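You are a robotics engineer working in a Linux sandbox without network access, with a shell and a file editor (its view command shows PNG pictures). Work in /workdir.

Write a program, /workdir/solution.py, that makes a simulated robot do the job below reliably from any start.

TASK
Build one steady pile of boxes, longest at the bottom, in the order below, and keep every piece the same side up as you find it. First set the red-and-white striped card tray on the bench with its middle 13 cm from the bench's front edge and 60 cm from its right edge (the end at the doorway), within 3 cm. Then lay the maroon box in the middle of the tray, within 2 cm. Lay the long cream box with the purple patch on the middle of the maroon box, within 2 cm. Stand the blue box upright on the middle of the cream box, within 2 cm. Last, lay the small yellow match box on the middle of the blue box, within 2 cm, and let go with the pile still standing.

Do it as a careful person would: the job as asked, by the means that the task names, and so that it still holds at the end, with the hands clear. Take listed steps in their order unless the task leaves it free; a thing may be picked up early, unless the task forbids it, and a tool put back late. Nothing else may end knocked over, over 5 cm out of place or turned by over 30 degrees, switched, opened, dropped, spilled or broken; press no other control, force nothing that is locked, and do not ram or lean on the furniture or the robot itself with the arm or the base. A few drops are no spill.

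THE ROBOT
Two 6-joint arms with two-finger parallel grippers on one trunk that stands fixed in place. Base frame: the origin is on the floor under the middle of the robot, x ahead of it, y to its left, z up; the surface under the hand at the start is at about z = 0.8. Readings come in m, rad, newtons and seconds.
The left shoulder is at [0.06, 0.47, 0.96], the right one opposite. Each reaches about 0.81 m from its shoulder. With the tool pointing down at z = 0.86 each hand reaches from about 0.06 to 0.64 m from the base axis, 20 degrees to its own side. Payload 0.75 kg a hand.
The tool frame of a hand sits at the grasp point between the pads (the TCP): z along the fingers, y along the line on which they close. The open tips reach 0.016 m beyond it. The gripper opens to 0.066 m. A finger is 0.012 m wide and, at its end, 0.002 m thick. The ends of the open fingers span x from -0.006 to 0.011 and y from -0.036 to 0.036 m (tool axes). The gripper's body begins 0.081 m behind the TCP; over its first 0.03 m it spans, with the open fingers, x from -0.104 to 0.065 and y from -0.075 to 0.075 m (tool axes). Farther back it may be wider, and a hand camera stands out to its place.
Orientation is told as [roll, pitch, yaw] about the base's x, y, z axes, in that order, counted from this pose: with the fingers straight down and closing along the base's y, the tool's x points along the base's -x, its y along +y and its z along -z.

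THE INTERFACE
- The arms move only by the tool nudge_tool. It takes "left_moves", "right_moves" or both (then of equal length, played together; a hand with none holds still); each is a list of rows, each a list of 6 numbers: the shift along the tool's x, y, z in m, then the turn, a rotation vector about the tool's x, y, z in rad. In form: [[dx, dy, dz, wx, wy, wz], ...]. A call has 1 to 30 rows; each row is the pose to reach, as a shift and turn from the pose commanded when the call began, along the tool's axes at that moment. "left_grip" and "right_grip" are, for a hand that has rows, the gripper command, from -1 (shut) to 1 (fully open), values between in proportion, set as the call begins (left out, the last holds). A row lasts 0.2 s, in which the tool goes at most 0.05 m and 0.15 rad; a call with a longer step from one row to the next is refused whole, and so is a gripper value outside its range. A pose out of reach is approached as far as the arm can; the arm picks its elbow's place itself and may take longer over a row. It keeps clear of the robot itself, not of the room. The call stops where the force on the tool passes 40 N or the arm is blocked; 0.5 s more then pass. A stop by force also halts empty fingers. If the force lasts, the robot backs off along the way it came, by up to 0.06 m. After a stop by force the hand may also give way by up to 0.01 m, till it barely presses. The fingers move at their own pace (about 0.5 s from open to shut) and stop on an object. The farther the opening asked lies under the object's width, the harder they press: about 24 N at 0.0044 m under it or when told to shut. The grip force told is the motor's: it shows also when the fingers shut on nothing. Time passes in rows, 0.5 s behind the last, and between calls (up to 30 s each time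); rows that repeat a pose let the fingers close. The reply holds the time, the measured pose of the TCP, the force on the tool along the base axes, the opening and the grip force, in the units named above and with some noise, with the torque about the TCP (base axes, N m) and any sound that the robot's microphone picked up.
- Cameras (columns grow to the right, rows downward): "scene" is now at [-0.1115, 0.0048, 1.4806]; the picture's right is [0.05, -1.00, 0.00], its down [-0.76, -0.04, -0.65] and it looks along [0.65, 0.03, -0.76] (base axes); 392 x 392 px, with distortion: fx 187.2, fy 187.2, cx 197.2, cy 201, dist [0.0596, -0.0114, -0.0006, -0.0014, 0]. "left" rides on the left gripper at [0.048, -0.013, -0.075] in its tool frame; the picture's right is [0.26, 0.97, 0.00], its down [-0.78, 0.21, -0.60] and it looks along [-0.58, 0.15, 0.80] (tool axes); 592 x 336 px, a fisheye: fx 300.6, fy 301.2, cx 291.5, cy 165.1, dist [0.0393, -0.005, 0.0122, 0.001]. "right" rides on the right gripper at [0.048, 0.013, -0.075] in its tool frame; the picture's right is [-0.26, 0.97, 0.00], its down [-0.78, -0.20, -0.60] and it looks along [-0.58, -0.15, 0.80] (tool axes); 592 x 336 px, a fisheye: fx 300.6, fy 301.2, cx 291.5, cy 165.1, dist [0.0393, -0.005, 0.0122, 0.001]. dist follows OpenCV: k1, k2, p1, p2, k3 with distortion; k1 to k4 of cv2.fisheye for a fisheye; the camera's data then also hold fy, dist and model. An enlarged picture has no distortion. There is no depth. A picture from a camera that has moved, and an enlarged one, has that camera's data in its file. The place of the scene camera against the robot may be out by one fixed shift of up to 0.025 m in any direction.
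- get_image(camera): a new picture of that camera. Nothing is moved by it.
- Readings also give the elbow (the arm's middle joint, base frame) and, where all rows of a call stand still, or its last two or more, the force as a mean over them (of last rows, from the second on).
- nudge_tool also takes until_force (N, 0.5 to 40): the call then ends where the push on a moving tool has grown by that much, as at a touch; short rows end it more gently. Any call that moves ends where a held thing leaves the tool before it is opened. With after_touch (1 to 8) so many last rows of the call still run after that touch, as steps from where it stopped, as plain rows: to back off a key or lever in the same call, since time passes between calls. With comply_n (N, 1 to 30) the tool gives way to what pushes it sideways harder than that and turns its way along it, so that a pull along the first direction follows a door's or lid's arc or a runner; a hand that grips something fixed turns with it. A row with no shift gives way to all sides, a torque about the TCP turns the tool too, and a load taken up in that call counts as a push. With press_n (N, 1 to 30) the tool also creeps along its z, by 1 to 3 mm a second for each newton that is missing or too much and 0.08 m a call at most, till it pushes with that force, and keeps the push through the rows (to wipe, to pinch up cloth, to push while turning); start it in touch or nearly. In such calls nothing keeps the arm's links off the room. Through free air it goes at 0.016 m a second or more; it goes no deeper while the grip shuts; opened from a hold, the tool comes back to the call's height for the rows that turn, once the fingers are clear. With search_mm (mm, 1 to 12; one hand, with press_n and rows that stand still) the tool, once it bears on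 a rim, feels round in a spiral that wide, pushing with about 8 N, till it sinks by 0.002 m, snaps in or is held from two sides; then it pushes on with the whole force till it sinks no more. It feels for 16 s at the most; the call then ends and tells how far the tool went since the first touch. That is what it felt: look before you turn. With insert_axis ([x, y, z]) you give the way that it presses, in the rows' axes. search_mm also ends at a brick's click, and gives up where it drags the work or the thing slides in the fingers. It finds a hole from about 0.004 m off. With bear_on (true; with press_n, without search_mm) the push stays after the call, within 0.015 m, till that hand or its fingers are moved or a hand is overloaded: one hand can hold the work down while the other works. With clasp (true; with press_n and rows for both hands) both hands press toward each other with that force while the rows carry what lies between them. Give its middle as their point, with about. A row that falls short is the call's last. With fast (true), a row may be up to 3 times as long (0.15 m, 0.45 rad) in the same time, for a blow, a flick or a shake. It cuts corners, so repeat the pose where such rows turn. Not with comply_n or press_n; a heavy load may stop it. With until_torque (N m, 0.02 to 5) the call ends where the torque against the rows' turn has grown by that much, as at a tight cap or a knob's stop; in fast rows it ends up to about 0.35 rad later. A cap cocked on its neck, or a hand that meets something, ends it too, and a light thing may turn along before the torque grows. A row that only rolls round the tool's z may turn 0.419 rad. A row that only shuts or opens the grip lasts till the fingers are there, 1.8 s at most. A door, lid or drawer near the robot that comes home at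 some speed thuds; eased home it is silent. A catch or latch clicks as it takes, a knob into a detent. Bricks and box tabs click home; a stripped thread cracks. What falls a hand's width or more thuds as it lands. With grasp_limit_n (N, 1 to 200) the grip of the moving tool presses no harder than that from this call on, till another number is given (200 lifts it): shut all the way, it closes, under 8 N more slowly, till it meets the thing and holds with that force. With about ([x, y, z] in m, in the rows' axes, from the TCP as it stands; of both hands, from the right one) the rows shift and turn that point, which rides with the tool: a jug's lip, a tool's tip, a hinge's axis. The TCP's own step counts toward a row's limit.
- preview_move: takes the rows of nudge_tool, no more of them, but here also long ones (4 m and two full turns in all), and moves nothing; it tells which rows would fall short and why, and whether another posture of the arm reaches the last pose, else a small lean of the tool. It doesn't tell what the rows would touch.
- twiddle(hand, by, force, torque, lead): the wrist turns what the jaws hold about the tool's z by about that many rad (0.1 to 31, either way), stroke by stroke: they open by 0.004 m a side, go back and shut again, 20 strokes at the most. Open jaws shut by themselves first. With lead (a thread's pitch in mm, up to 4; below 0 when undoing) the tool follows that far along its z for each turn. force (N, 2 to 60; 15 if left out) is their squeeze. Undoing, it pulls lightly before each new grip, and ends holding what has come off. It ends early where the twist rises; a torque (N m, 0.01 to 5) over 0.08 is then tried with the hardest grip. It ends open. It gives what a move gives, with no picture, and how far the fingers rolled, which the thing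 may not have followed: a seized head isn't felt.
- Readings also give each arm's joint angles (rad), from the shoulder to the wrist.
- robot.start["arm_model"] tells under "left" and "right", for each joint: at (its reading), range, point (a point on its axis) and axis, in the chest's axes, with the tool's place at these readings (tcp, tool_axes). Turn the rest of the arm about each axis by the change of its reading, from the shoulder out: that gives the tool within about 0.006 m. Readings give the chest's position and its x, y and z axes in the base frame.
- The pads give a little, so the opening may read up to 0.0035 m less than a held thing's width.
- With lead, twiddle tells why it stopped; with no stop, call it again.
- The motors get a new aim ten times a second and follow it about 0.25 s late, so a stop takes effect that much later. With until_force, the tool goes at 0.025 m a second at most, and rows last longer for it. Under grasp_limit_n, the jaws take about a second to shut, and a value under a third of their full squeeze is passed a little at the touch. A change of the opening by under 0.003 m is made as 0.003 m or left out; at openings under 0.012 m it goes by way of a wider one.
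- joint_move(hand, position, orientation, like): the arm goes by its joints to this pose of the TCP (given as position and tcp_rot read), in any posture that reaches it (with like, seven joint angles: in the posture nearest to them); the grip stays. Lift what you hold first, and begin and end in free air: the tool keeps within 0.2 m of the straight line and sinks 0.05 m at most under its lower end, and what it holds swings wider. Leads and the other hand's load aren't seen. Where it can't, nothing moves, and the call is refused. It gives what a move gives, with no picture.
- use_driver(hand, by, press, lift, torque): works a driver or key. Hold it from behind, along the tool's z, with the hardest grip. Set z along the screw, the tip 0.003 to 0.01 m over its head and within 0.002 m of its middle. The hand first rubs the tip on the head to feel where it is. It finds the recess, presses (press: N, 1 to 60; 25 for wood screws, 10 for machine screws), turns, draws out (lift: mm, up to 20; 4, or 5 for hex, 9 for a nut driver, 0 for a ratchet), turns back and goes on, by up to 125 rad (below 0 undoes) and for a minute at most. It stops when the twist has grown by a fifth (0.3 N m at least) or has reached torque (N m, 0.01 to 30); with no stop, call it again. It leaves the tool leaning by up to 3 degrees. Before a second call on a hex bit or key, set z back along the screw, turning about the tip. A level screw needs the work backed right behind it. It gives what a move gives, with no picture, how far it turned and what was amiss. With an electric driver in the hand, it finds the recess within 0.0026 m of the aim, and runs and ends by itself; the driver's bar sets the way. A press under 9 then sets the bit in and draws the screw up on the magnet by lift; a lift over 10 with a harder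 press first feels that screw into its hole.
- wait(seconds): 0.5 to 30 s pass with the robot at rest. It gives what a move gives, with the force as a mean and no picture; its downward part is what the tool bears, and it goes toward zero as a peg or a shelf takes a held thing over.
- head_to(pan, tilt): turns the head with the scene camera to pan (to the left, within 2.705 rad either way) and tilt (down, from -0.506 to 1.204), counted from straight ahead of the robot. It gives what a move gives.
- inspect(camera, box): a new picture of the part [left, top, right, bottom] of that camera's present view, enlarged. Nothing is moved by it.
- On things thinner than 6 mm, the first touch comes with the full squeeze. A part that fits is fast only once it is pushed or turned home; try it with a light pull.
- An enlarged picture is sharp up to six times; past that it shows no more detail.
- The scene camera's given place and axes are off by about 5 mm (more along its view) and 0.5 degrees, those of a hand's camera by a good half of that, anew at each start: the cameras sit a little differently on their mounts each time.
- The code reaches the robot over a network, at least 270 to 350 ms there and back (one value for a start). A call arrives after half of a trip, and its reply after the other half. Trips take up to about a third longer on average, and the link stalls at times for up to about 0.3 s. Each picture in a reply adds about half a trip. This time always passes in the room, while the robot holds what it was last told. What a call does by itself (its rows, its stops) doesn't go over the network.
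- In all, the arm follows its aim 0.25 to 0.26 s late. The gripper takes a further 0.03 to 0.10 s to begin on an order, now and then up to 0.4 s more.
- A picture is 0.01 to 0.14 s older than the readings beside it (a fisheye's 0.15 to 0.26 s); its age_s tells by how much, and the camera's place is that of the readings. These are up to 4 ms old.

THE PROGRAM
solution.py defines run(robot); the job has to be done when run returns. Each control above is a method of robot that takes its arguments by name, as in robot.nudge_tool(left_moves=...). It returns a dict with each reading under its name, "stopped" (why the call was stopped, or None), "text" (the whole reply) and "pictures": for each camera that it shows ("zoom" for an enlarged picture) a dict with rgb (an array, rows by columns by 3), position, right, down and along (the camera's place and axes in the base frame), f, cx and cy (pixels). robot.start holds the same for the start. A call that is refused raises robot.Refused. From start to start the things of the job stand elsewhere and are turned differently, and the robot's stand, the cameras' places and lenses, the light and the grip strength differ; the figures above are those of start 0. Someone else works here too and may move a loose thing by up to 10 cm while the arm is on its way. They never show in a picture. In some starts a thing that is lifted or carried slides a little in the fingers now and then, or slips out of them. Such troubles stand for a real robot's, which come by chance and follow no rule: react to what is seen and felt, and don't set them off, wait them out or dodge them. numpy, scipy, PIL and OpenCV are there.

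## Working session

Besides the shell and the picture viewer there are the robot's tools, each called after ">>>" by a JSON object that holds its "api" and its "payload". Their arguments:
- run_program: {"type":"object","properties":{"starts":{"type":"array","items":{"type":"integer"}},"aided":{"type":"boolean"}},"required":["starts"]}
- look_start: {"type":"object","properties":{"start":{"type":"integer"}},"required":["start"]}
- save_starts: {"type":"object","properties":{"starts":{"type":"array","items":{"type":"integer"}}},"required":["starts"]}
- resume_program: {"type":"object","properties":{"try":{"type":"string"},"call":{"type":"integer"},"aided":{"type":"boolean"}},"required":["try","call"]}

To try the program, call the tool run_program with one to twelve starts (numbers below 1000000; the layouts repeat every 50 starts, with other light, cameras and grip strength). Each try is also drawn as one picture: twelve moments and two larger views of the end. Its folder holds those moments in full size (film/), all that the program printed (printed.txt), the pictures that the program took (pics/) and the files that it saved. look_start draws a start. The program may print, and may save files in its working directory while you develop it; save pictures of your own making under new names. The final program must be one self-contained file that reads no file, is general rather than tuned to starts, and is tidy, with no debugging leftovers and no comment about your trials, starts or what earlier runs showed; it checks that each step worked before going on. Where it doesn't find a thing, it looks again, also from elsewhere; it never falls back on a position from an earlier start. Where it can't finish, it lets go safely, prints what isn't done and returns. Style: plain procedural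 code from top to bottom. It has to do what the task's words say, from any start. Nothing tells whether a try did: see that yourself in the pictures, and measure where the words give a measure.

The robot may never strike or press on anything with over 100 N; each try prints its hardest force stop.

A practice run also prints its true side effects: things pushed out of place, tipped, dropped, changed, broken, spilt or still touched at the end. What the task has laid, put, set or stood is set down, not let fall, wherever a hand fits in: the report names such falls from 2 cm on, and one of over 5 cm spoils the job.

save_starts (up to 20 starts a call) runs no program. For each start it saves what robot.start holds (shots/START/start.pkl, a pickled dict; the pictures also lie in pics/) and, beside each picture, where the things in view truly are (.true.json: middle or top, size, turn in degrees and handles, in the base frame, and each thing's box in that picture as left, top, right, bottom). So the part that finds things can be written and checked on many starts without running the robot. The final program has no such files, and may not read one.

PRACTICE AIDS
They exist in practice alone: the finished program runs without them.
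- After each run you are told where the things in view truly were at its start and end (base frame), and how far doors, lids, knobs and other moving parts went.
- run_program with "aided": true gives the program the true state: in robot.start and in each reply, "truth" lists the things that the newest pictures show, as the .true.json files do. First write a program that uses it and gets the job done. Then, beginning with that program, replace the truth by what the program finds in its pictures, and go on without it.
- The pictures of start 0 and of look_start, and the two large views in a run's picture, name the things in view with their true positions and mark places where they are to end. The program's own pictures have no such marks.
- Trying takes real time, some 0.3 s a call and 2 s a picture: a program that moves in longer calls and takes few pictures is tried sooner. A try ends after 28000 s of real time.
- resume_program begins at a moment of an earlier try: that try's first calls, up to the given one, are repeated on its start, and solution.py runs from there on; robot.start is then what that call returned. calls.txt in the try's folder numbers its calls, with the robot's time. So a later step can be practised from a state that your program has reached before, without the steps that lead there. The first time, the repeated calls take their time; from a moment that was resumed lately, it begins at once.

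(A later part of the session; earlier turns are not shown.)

View /workdir/v/a.png

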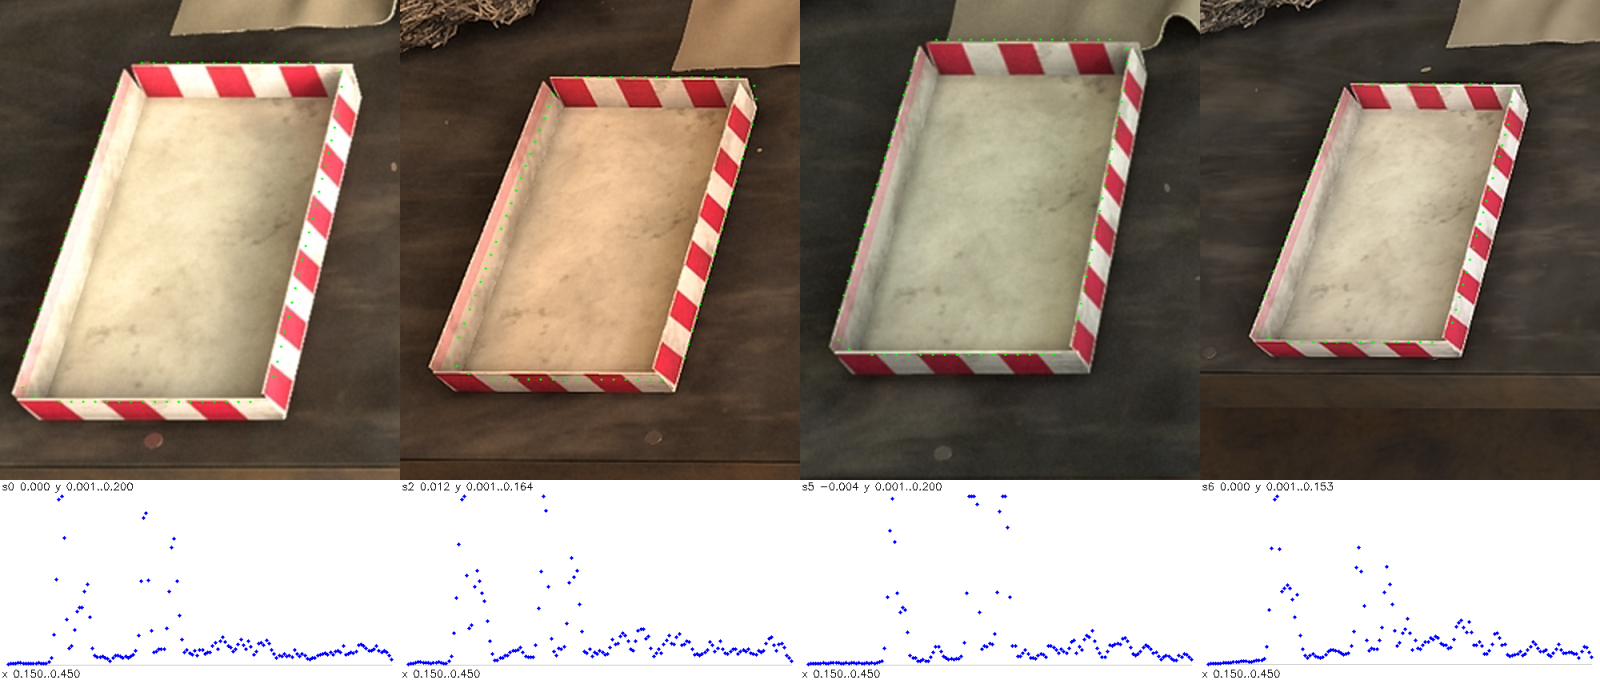

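```bash
cd /workdir && ls && wc -l src/* && cat src/a_geometry.py
```

```text
base.py
devlib.py
exp1.py
exp2.py
exp3.py
fit0.py
geo.py
lst.py
mont.py
ov.py
pics
plt.py
runs
shots
solution.py
src
start0
t1.py
t10.py
t2.py
t3.py
t4.py
t5.py
t6.py
t7.py
t8.py
t9.py
v
  315 src/a_geometry.py
  345 src/b_vision.py
  198 src/c_survey.py
  858 total
"""Build a pile on the bench: striped tray, maroon box, cream box, blue box, match box.

Every piece is modelled as a cuboid whose edges are fitted to the pictures. The same fit
corrects the cameras' poses, and with them the difference between where a hand is read and
where it really is. All poses are kept in the frame of the corrected scene camera.
"""
import itertools

import cv2
import numpy as np
from scipy.spatial.transform import Rotation

BENCH_Z = 0.8
FROM_FRONT_EDGE = 0.13
FROM_RIGHT_EDGE = 0.60
CLEAR_DEPTH = 0.25  # the bench is free of tools this far from its front edge
FRONT_STEP = 0.008  # the least colour step, per 2 mm, that counts as the bench's front edge

ORDER = ("tray", "maroon", "cream", "blue", "yellow")
SIZE = {
    "tray": np.array([0.1895, 0.1065, 0.0205]),
    "maroon": np.array([0.1296, 0.0545, 0.040]),
    "cream": np.array([0.1238, 0.0316, 0.036]),
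    "blue": np.array([0.0456, 0.0496, 0.0873]),
    "yellow": np.array([0.0498, 0.0358, 0.015]),
}
TRAY_FLOOR = 0.0015
TRAY_FLARE = 0.003  # how far the rim stands out over the foot of a wall

HANDS = ("left", "right")
SIDE = {"left": 1, "right": -1}
FULL_OPENING = 0.066
JOINT_LAG = np.array([0.0025, 0.017, 0.0, 0.007, 0.0025, 0.003, 0.003])  # friction, rad

UP = np.array([0.0, 0.0, 1.0])
TOOL_DOWN = np.diag([-1.0, 1.0, -1.0])
SIGNS = np.array(list(itertools.product((-1.0, 1.0), repeat=3)))
EDGES = [(i, j) for i, j in itertools.combinations(range(8), 2) if i ^ j in (1, 2, 4)]


# ---------------------------------------------------------------- geometry

def turn(vector):
    return cv2.Rodrigues(np.asarray(vector, float))[0]


def turn_between(start, end):
    """The rotation vector, in base axes, that takes one set of axes to another."""
    return Rotation.from_matrix(end @ start.T).as_rotvec()


def wrap(angle, period=2 * np.pi):
    return (angle + period / 2) % period - period / 2


def level_direction(angle):
    return np.array([np.cos(angle), np.sin(angle), 0.0])


def tool_axes(heading, lean):
    """Fingers down, leaning toward the heading, closing across it."""
    return turn(heading * UP) @ turn([0, -lean, 0]) @ TOOL_DOWN


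def upright(name, place, yaw, floor):
    centre = np.array([place[0], place[1], floor + SIZE[name][2] / 2])
    return {"name": name, "p": centre, "R": turn(yaw * UP)}


def yaw_of(thing):
    return np.arctan2(thing["R"][1, 0], thing["R"][0, 0])


def tilt_of(thing):
    return np.arccos(np.clip(thing["R"][2, 2], -1, 1))


def to_world(body, points):
    return body["p"] + points @ body["R"].T


def to_local(body, points):
    return (points - body["p"]) @ body["R"]


def attached(parent, child):
    """The world pose of something whose pose is given in the parent's frame."""
    return dict(child, p=to_world(parent, child["p"]), R=parent["R"] @ child["R"])


def relative(parent, child):
    return dict(child, p=to_local(parent, child["p"]), R=parent["R"].T @ child["R"])


def inverted(pose):
    return {"p": -pose["p"] @ pose["R"], "R": pose["R"].T}


def offset(body, shift):
    return dict(body, p=body["p"] + shift)


def corners(thing):
    return to_world(thing, SIGNS * SIZE[thing["name"]] / 2)


def bottom_of(thing):
    return corners(thing)[:, 2].min()


def top_of(thing):
    return corners(thing)[:, 2].max()


def along_edges(vertices, spacing):
    """Points along the twelve edges of a six-faced solid."""
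    points = []
    for i, j in EDGES:
        count = int(np.linalg.norm(vertices[i] - vertices[j]) / spacing) + 2
        points.append(np.linspace(vertices[i], vertices[j], count))
    return np.vstack(points)


def blocks_of(thing):
    """A piece as (centre, half size) blocks in its own frame; the tray is four walls."""
    half = SIZE[thing["name"]] / 2
    if thing["name"] != "tray":
        return [(np.zeros(3), half)]
    walls = []
    for axis, sign in itertools.product((0, 1), (-1, 1)):
        centre, wall = np.zeros(3), half.copy()
        centre[axis], wall[axis] = sign * (half[axis] - 0.001), 0.001
        walls.append((centre, wall))
    return walls


def distance_to(thing, points):
    """Distance of each point from the piece, negative inside it."""
    distances = []
    for centre, half in blocks_of(thing):
        gap = np.abs(to_local(thing, points) - centre) - half
        distances.append(np.linalg.norm(np.maximum(gap, 0), axis=1) + np.minimum(gap.max(1), 0))
    return np.min(distances, axis=0)


def outside_footprint(thing, points):
    """Level distance of each point from the rectangle that the piece covers."""
    level_axis = thing["R"][:, np.argmin(np.abs(thing["R"][2]))]
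    frame = {"p": thing["p"], "R": turn(np.arctan2(level_axis[1], level_axis[0]) * UP)}
    half = np.abs(to_local(frame, corners(thing))).max(0)
    gap = (np.abs(to_local(frame, points)) - half)[..., :2]
    return np.linalg.norm(np.maximum(gap, 0), axis=-1) + np.minimum(gap.max(-1), 0)


def footprint_gap(first, second):
    return min(outside_footprint(first, along_edges(corners(second), 0.01)).min(),
               outside_footprint(second, along_edges(corners(first), 0.01)).min())


def hidden_by(thing, eye, points, grow=0.001):
    """Which points the piece hides from the eye."""
    origin = to_local(thing, eye)
    rays = (points - eye) @ thing["R"] + 1e-12
    own_surface = 1 - 0.005 / np.linalg.norm(rays, axis=1)
    hidden = np.zeros(len(points), bool)
    for centre, half in blocks_of(thing):
        low = (centre - half - grow - origin) / rays
        high = (centre + half + grow - origin) / rays
        enter, leave = np.minimum(low, high).max(1), np.maximum(low, high).min(1)
        hidden |= (enter < leave) & (enter < own_surface) & (leave > 0)
    return hidden


# ---------------------------------------------------------------- the robot's own shape

def block(xs, ys, zs):
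    return np.array(list(itertools.product(xs, ys, zs)), float)


def finger_solids(opening):
    solids = []
    inner = opening / 2
    for side in (-1, 1):
        tip = block((-0.003, 0.008), (inner, inner + 0.003), (0.016,))
        root = block((-0.025, 0.020), (inner, inner + 0.029), (-0.045,))
        carriage = block((-0.026, 0.026), (inner, inner + 0.036), (-0.081, -0.040))
        solids += [np.vstack([tip, root]) * [1, side, 1], carriage * [1, side, 1]]
    return solids


def body_solids(hand):
    camera_y = -0.013 * SIDE[hand]
    return [
        block((-0.035, 0.038), (-0.075, 0.075), (-0.125, -0.081)),
        block((0.036, 0.068), (camera_y - 0.015, camera_y + 0.015), (-0.105, -0.068)),
        block((-0.106, -0.030), (-0.026, 0.026), (-0.150, -0.078)),
        block((-0.045, 0.045), (-0.045, 0.045), (-0.245, -0.120)),
    ]


def hand_points(hand, opening):
    solids = finger_solids(opening) + body_solids(hand)
    return np.vstack([along_edges(solid, 0.012) for solid in solids])


def finger_edges():
    """Points and directions along the open fingers' outline, as a hand camera sees it."""
    outline = [((0.0075, -0.0002, 0.016), (-0.0019, -0.0002, 0.016), 3),
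               ((-0.0019, -0.0002, 0.016), (-0.0181, 0.0042, -0.030), 8),
               ((0.0075, 0.0032, 0.016), (0.0138, 0.0162, -0.015), 8)]
    points, directions = [], []
    for side, (start, end, count) in itertools.product((-1, 1), outline):
        start, end = (np.array([start, end]) + [0, FULL_OPENING / 2, 0]) * [1, side, 1]
        for part in 0.1 + 0.8 * (np.arange(count) + 0.5) / count:
            points.append(start + part * (end - start))
            directions.append((end - start) / np.linalg.norm(end - start))
    return np.array(points), np.array(directions)


# ---------------------------------------------------------------- kinematics

def forward(job, hand, angles):
    """The tool's pose at these joint angles, with every joint's axis and a point on it."""
    model = job["arm"][hand]
    axes_now, origin = job["chest"]["R"], job["chest"]["p"]
    axes, points = [], []
    for axis, point, rest, angle in zip(model["axis"], model["point"], model["at"], angles):
        axes.append(axes_now @ axis)
        points.append(axes_now @ point + origin)
        axes_now = axes_now @ turn(axis * (angle - rest))
        origin = points[-1] - axes_now @ point
    p = axes_now @ model["tcp"] + origin
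    axes, points = np.array(axes), np.array(points)
    jacobian = np.vstack([np.cross(axes, p - points).T, axes.T])
    return {"p": p, "R": axes_now @ model["tool_axes"].T, "joints": points, "jacobian": jacobian}


def inverse(job, hand, pose, angles):
    """The joint angles near the given ones that come closest to the pose."""
    low, high = job["arm"][hand]["range"].T
    weight = np.array([1, 1, 1, 0.2, 0.2, 0.2])
    for _ in range(40):
        now = forward(job, hand, angles)
        error = weight * np.r_[pose["p"] - now["p"], turn_between(now["R"], pose["R"])]
        if np.linalg.norm(error) < 5e-5:
            break
        jacobian = weight[:, None] * now["jacobian"]
        step = jacobian.T @ np.linalg.solve(jacobian @ jacobian.T + 1e-4 * np.eye(6), error)
        angles = np.clip(angles + step * min(1, 0.3 / np.abs(step).max()), low, high)
    return angles


def joint_angles(job, hand):
    return np.array(job["read"][hand + "_joint angles"])


def opening_of(job, hand):
    return job["read"][hand + "_gripper_width"]


def read_pose(job, hand):
    axes = Rotation.from_euler("xyz", job["read"][hand + "_tcp_rot"]).as_matrix() @ TOOL_DOWN
    return {"p": np.array(job["read"][hand + "_position"]), "R": axes}


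# ---------------------------------------------------------------- how far the hands are off

def posture(job, hand, angles):
    """What a hand's error (shift, then turn) is made of at these joint angles."""
    pose = forward(job, hand, angles)
    basis = np.zeros((6, 17))
    basis[3:, :7] = 0.035 * pose["jacobian"][3:]
    basis[:3, 7:14] = 0.008 * pose["jacobian"][:3]
    basis[:3, 14:] = 0.003 * pose["R"]
    return {"hand": hand, "angles": angles, "basis": basis}


def error_covariance(first, second):
    """Both hands share the scene camera's shift; each adds its own, smooth with posture."""
    shared = np.diag([0.015, 0.015, 0.006, 0.004, 0.004, 0.008]) ** 2
    if first["hand"] != second["hand"]:
        return shared
    apart = np.sum((first["angles"] - second["angles"]) ** 2 * [4, 4, 0, 4, 1, 1, 1])
    local = np.exp(-apart / 2) * np.diag([0.002] * 3 + [0.008] * 3) ** 2
    return shared + first["basis"] @ second["basis"].T + local


def learn_error(job, hand, error, noise):
    job["sightings"].append(dict(posture(job, hand, joint_angles(job, hand)), error=error))
    job["noises"].append(noise)
    seen = job["sightings"]
    total = np.block([[error_covariance(a, b) for b in seen] for a in seen])
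    for k, own in enumerate(job["noises"]):
        total[6 * k:6 * k + 6, 6 * k:6 * k + 6] += own
    job["error weights"] = np.linalg.inv(total)


def expected_error(job, hand, angles):
    """Mean and covariance of a hand's error, by Gaussian regression on all sightings."""
    here = posture(job, hand, angles)
    covariance = error_covariance(here, here)
    if not job["sightings"]:
        return np.zeros(6), covariance
    link = np.hstack([error_covariance(here, seen) for seen in job["sightings"]])
    gain = link @ job["error weights"]
    errors = np.concatenate([seen["error"] for seen in job["sightings"]])
    return gain @ errors, covariance - gain @ link.T


def true_pose(job, hand):
    pose = read_pose(job, hand)
    error = expected_error(job, hand, joint_angles(job, hand))[0]
    return {"p": pose["p"] + error[:3], "R": turn(error[3:]) @ pose["R"]}
```

```bash
cd /workdir && cat src/b_vision.py
```

```text
# ---------------------------------------------------------------- pictures

def project(view, points):
    x, y, z = np.moveaxis(to_local(view, points), -1, 0)
    if view["model"] == "fisheye":
        radius = np.hypot(x, y) + 1e-12
        angle = np.arctan2(radius, z)
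        square = angle * angle
        k1, k2, k3, k4 = view["dist"]
        scale = angle * (1 + square * (k1 + square * (k2 + square * (k3 + square * k4)))) / radius
        x, y = x * scale, y * scale
    else:
        x, y = x / np.maximum(z, 1e-3), y / np.maximum(z, 1e-3)
        if view["model"] == "radial":
            square = x * x + y * y
            scale = 1 + square * (view["dist"][0] + square * view["dist"][1])
            x, y = x * scale, y * scale
    return np.stack([view["f"] * x + view["cx"], view["fy"] * y + view["cy"]], axis=-1)


def pick(image, pixels):
    """The image's values at the nearest pixels."""
    columns = np.clip(np.rint(pixels[..., 0]), 0, image.shape[1] - 1).astype(int)
    rows = np.clip(np.rint(pixels[..., 1]), 0, image.shape[0] - 1).astype(int)
    return image[rows, columns]


def in_sight(view, points, things=(), grow=0.001):
    """Which points lie in the picture, hidden by neither the robot nor these things."""
    pixels = project(view, points)
    height, width = view["rgb"].shape[:2]
    seen = np.all((pixels > 4) & (pixels < [width - 5, height - 5]), axis=1)
    seen &= to_local(view, points)[:, 2] > 0.01
    seen &= np.linalg.norm(points - view["p"], axis=1) < pick(view["robot depth"], pixels)
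    for thing in things:
        seen &= ~hidden_by(thing, view["p"], points, grow)
    return seen


def new_view(picture):
    logs = np.log(picture["rgb"].astype(np.float32) + 12)
    grey = logs.mean(2, keepdims=True)
    return {
        "rgb": picture["rgb"], "p": np.array(picture["position"], float),
        "R": Rotation.from_matrix(np.column_stack(
            [picture["right"], picture["down"], picture["along"]])).as_matrix(),
        "model": picture.get("model"), "dist": picture.get("dist"), "f": picture["f"],
        "fy": picture.get("fy", picture["f"]), "cx": picture["cx"], "cy": picture["cy"],
        "contrast": cv2.GaussianBlur(grey + 2 * (logs - grey), (0, 0), 0.8),
        "robot depth": np.full(grey.shape[:2], np.inf, np.float32), "maps": {},
    }


def mask_robot(job, view, own_hand=None):
    """Note how near the robot's own parts are in every pixel that they cover."""
    for hand in HANDS:
        pose = true_pose(job, hand)
        solids = finger_solids(opening_of(job, hand))
        grow = 0.001
        if hand != own_hand:
            solids += body_solids(hand)
            grow = 0.003
        solids = [to_world(pose, solid + grow * np.sign(solid - solid.mean(0))) for solid in solids]
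        if hand != own_hand:
            joints = forward(job, hand, joint_angles(job, hand))["joints"]
            for start, end in ((joints[1], joints[3]), (joints[3], joints[5])):
                solids += [centre + 0.035 * SIGNS for centre in np.linspace(start, end, 6)]
        for solid in solids:
            points = along_edges(solid, 0.02)
            local = to_local(view, points)
            ahead = local[:, 2] > 0.15 * np.linalg.norm(local, axis=1)
            if ahead.sum() < 3:
                continue
            cover = np.zeros(view["robot depth"].shape, np.uint8)
            hull = cv2.convexHull(np.rint(project(view, points[ahead])).astype(np.int32))
            cv2.fillConvexPoly(cover, hull, 1)
            depth = np.linalg.norm(local, axis=1).min()
            np.minimum(view["robot depth"], depth, out=view["robot depth"], where=cover > 0)


def ramp(values, zero_at, one_at):
    return np.clip((values - zero_at) / (one_at - zero_at), 0, 1)


def mark_colours(job, view):
    """How much every pixel looks like each piece, with the bench as the neutral colour."""
    logs = np.log(cv2.GaussianBlur(view["rgb"].astype(np.float32), (0, 0), 1.0) + 8)
    tones = np.dstack([logs[..., 0] - logs[..., 1], logs[..., 2] - logs[..., 1], logs.mean(2)])
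    bench = block(np.arange(0.02, CLEAR_DEPTH - 0.01, 0.01), np.arange(0.02, 1.2, 0.01), (0,))
    bench = to_world(job["bench"], bench)
    seen = in_sight(view, bench, job["things"].values(), 0.008)
    samples = pick(tones, project(view, bench[seen])) if seen.sum() > 20 else tones[::8, ::8]
    red, blue, light = np.moveaxis(tones - np.median(samples.reshape(-1, 3), axis=0), -1, 0)
    pale = ramp(light, 0.35, 0.65) * ramp(np.abs(blue), 0.42, 0.28)
    stripe = ramp(red, 0.3, 0.5) * ramp(light, -0.1, 0.2)
    purple = ramp(blue, 0.25, 0.4) * ramp(red, -0.05, 0.05) * ramp(light, 0.0, 0.3)
    view["colour"] = {
        "tray": np.maximum(pale, stripe),
        "maroon": ramp(red + blue, 0.1, 0.22) * ramp(red, 0.03, 0.1) * ramp(light, 0.6, 0.4),
        "cream": np.maximum(pale, purple),
        "blue": ramp(blue - red, 0.4, 0.7),
        "yellow": ramp(blue, -0.17, -0.33) * ramp(red + blue, -0.08, -0.2),
        "bench": (ramp(np.abs(red), 0.18, 0.1) * ramp(np.abs(blue), 0.25, 0.15)
                  * ramp(light, 0.75, 0.55)),
    }


def edge_map(view, blur):
    """Edge strength by direction, as the cosine and sine of twice the edge normal's angle."""
    if ("edges", blur) not in view["maps"]:
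        dx = cv2.Sobel(view["contrast"], -1, 1, 0) / 8
        dy = cv2.Sobel(view["contrast"], -1, 0, 1) / 8
        xx, xy, yy = (dx * dx).sum(2), (dx * dy).sum(2), (dy * dy).sum(2)
        directed = np.dstack([xx - yy, 2 * xy]) / (xx + yy + 0.05 ** 2)[..., None]
        view["maps"]["edges", blur] = cv2.GaussianBlur(directed, (0, 0), blur)
    return view["maps"]["edges", blur]


def colour_map(view, name, blur):
    if (name, blur) not in view["maps"]:
        view["maps"][name, blur] = cv2.GaussianBlur(view["colour"][name], (0, 0), blur)
    return view["maps"][name, blur]


def from_above(view, image, xs, ys, z):
    """The image laid out on the level plane at this height, and where it is defined."""
    points = block(xs, ys, (z,))
    pixels = project(view, points).astype(np.float32).reshape(len(xs), len(ys), 2)
    laid_out = cv2.remap(image, pixels, None, cv2.INTER_LINEAR, borderMode=cv2.BORDER_REPLICATE)
    return laid_out, in_sight(view, points).reshape(len(xs), len(ys))


# ---------------------------------------------------------------- fitting models to pictures

def freedom(pivot, covariance, mean=None):
    """An unknown shift and turn about the pivot, to be given to a camera or a piece."""
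    mean = np.zeros(6) if mean is None else mean
    if np.ndim(covariance) == 1:
        covariance = np.diag(np.square(covariance))
    return {"pivot": pivot, "covariance": covariance, "mean": mean, "x": mean.copy()}


def current(body):
    """The camera or piece where its freedom now puts it."""
    free = body.get("free")
    if free is None:
        return body
    turned = turn(free["x"][3:])
    p = free["pivot"] + free["x"][:3] + turned @ (body["p"] - free["pivot"])
    return dict(body, p=p, R=turned @ body["R"], free=None)


def facing_edges(view, thing, spacing):
    """Points on the edges that face the camera, their directions, and which are outline."""
    half = SIZE[thing["name"]] / 2
    eye = to_local(thing, view["p"])
    vertices = SIGNS * half
    if thing["name"] == "tray":
        vertices[SIGNS[:, 2] < 0, :2] -= TRAY_FLARE * SIGNS[SIGNS[:, 2] < 0, :2]
    pixels = project(view, to_world(thing, vertices))
    points, directions, outline = [np.zeros((0, 3))], [np.zeros((0, 3))], []
    for i, j in EDGES:
        middle = (SIGNS[i] + SIGNS[j]) / 2
        facing = (eye * middle - half)[middle != 0] / np.linalg.norm(eye - middle * half)
        if facing.max() < 0 or 0 < facing.min() < 0.06:
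            continue
        if thing["name"] == "tray" and facing.min() > 0:
            continue
        count = int(np.clip(np.linalg.norm(pixels[i] - pixels[j]) / spacing, 2, 20))
        parts = 0.05 + 0.9 * (np.arange(count) + 0.5) / count
        span = vertices[j] - vertices[i]
        points.append(vertices[i] + parts[:, None] * span)
        directions.append(np.tile(span / np.linalg.norm(span), (count, 1)))
        outline += [facing.min() <= 0] * count
    return np.vstack(points), np.vstack(directions), np.array(outline, bool)


def visible_edges(view, thing, others, spacing=8):
    """Edge points in sight: places, pixels, outward normals in the picture, outline flags."""
    if thing["name"] == "fingers":
        points, directions = finger_edges()
        outline = np.zeros(len(points), bool)
    else:
        points, directions, outline = facing_edges(view, thing, spacing)
    points, directions = to_world(thing, points), directions @ thing["R"].T
    seen = in_sight(view, points, [other for other in others if other["name"] != thing["name"]])
    points, directions, outline = points[seen], directions[seen], outline[seen]
    pixels = project(view, points)
    tangents = project(view, points + 1e-4 * directions) - pixels
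    normals = tangents[:, ::-1] * [-1, 1] / (np.linalg.norm(tangents, axis=1)[:, None] + 1e-12)
    inward = ((pixels - project(view, thing["p"])) * normals).sum(1) < 0
    normals[inward] *= -1
    return points, pixels, normals, outline


def visible_faces(view, thing, others):
    """Points in sight on the faces that are turned to the camera."""
    half = SIZE[thing["name"]] / 2
    eye = to_local(thing, view["p"])
    grid = np.array(list(itertools.product((-0.7, -0.25, 0.25, 0.7), repeat=2)))
    points = [np.zeros((0, 3))]
    for axis in range(3):
        if abs(eye[axis]) - half[axis] > 0.2 * np.linalg.norm(eye):
            points.append(np.insert(grid, axis, np.sign(eye[axis]), axis=1) * half)
    points = to_world(thing, np.vstack(points))
    return points[in_sight(view, points, [o for o in others if o["name"] != thing["name"]])]


def nearest_edges(view, pixels, normals, reach):
    """How far along each normal the likeliest edge in the picture lies, and how clear it is."""
    across = np.arange(-reach - 1.5, reach + 1.6, 0.5)
    lengthwise = np.arange(-4, 4.1, 2)
    tangents = normals[:, ::-1] * [-1, 1]
    grid = (pixels[:, None, None] + normals[:, None, None] * across[:, None, None]
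            + tangents[:, None, None] * lengthwise[:, None])
    strips = cv2.remap(view["contrast"], grid.reshape(len(pixels), -1, 2).astype(np.float32),
                       None, cv2.INTER_LINEAR, borderMode=cv2.BORDER_REPLICATE)
    profiles = strips.reshape(*grid.shape[:3], 3).mean(2)
    slope = np.linalg.norm(profiles[:, 4:] - profiles[:, :-4], axis=2) / 2
    before, here, after, across = slope[:, :-2], slope[:, 1:-1], slope[:, 2:], across[3:-3]
    merit = ((here >= before) & (here > after)) * np.sqrt(here) * np.exp(-(across / reach) ** 2)
    best = np.arange(len(pixels)), merit.argmax(1)
    bend = np.minimum(before[best] - 2 * here[best] + after[best], -1e-9)
    clarity = ramp(here[best], 0.015, 0.07) * (merit[best] > 0)
    distance = across[best[1]] + 0.25 * (before[best] - after[best]) / bend
    return np.where(clarity > 0, distance, reach), clarity


def adjust(views, things, reaches=(6, 4, 3, 3, 2)):
    """Refine every freedom of these views and things until the edges meet the pictures."""
    freedoms = list({id(body["free"]): body["free"]
                     for body in views + things if body.get("free")}.values())
    column = {id(free): slice(6 * k, 6 * k + 6) for k, free in enumerate(freedoms)}
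    prior = np.zeros((6 * len(freedoms), 6 * len(freedoms)))
    for free in freedoms:
        prior[column[id(free)], column[id(free)]] = np.linalg.inv(free["covariance"])
    for reach in reaches:
        rows, distances, clarities = [np.zeros((0, len(prior)))], [[]], [[]]
        things_now = [current(thing) for thing in things]
        for view, (thing, thing_now) in itertools.product(views, zip(things, things_now)):
            if not (view.get("free") or thing.get("free")):
                continue
            view_now = current(view)
            points, pixels, normals, _ = visible_edges(view_now, thing_now, things_now)
            if len(points) == 0:
                continue
            distance, clarity = nearest_edges(view, pixels, normals, reach)
            pull = np.column_stack([((project(view_now, points + 1e-5 * axis) - pixels)
                                     * normals).sum(1) / 1e-5 for axis in np.eye(3)])
            row = np.zeros((len(points), len(prior)))
            for free, sign in ((thing.get("free"), 1), (view.get("free"), -1)):
                if free:
                    lever = points - free["pivot"] - free["x"][:3]
                    row[:, column[id(free)]] += sign * np.hstack([pull, np.cross(lever, pull)])
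            rows.append(row)
            distances.append(distance)
            clarities.append(clarity * (0.3 if thing["name"] == "tray" else 1))
        rows, distances, clarities = np.vstack(rows), np.hstack(distances), np.hstack(clarities)
        strayed = np.concatenate([free["x"] - free["mean"] for free in freedoms])
        step = np.zeros(len(prior))
        for k in range(8):
            misses = (distances - rows @ step) / max(1.2, reach * 0.7 ** k)
            weights = clarities / (1 + misses ** 2) ** 2 / 1.5 ** 2
            evidence = rows.T @ (rows * weights[:, None])
            step = np.linalg.solve(evidence + prior, rows.T @ (weights * distances) - prior @ strayed)
        for free in freedoms:
            free["x"] = free["x"] + step[column[id(free)]]
    spread = np.linalg.inv(evidence + prior)
    for free in freedoms:
        free["spread"] = spread[column[id(free)], column[id(free)]]


def agreement(views, thing, things):
    """How well the pictures bear a piece out: edge points met, edge points in sight, colour."""
    thing, things = current(thing), [current(other) for other in things]
    met, count, colours = 0.0, 0, []
    for view in map(current, views):
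        points, pixels, normals, _ = visible_edges(view, thing, things)
        if len(points):
            distance, clarity = nearest_edges(view, pixels, normals, 3)
            met += np.sum(ramp(np.abs(distance), 2.5, 1.2) * ramp(clarity, 0, 0.4))
            count += len(points)
        if "colour" in view:
            faces = project(view, visible_faces(view, thing, things))
            colours += list(pick(view["colour"][thing["name"]], faces))
    return {"met": met, "count": count, "share": met / max(count, 1),
            "colour": np.mean(colours) if colours else 0.0}


def rate(views, things, free, trials, blur):
    """A score for each trial value of one freedom, from edge and colour maps."""
    turns = Rotation.from_rotvec(trials[:, 3:]).as_matrix()
    back = turn(free["x"][3:])
    things_now = [current(thing) for thing in things]
    scores = np.zeros(len(trials))
    for view, (thing, thing_now) in itertools.product(views, zip(things, things_now)):
        if thing.get("free") is not free and view.get("free") is not free:
            continue
        view_now = current(view)
        points, _, normals, outline = visible_edges(view_now, thing_now, things_now, 14)
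        if len(points) == 0:
            continue
        if "colour" in view:
            points = np.vstack([points, visible_faces(view_now, thing_now, things_now)[::2]])
        if thing.get("free") is free:
            arms = (points - free["pivot"] - free["x"][:3]) @ back
            moved = arms @ turns.transpose(0, 2, 1) + free["pivot"] + trials[:, None, :3]
            pixels = project(view_now, moved)
        else:
            pixels = project(view, (points - free["pivot"] - trials[:, None, :3]) @ turns + free["pivot"])
        on_edges, on_faces = pixels[:, :len(normals)], pixels[:, len(normals):]
        doubled = np.column_stack([normals[:, 0] ** 2 - normals[:, 1] ** 2, 2 * normals.prod(1)])
        scores += (pick(edge_map(view, blur), on_edges) * doubled).sum((1, 2))
        if "colour" in view:
            colours = colour_map(view, thing["name"], blur)
            rim, outward = on_edges[:, outline], (blur + 1) * normals[outline]
            scores += 0.4 * (pick(colours, rim - outward) - pick(colours, rim + outward)).sum(1)
            scores += 0.3 * pick(colours, on_faces).sum(1)
    strayed = trials - free["mean"]
    return scores - 0.1 * ((strayed @ np.linalg.inv(free["covariance"])) * strayed).sum(1)


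def search(views, things, free, count=2500):
    """Find one freedom by ever finer random trials, then refine the best of them."""
    random = np.random.default_rng(0)
    scatter = np.linalg.cholesky(free["covariance"]).T
    best = free["mean"][None]
    for width, blur, keep in ((1.4, 5.0, 30), (0.4, 3.0, 15), (0.15, 2.0, 60)):
        parents = best[np.arange(count) % len(best)]
        trials = np.vstack([best, parents + width * random.normal(size=(count, 6)) @ scatter])
        best = trials[np.argsort(-rate(views, things, free, trials, blur))[:keep]]
        free["x"] = best[0]
    involved = [thing for thing in things if thing.get("free") is free] or things
    unlike = np.linalg.norm((best - best[0]) @ np.linalg.inv(scatter), axis=1)
    only_this = [[dict(body, free=free) if body.get("free") is free else current(body) for body in bodies]
                 for bodies in (views, things)]
    results = []
    for start in (best[0], best[np.argmax(unlike)]):
        free["x"] = start
        adjust(*only_this)
        met = sum(agreement(views, thing, things)["met"] for thing in involved)
        results.append((met, free["x"], free["spread"]))
    _, free["x"], free["spread"] = max(results, key=lambda result: result[0])
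```

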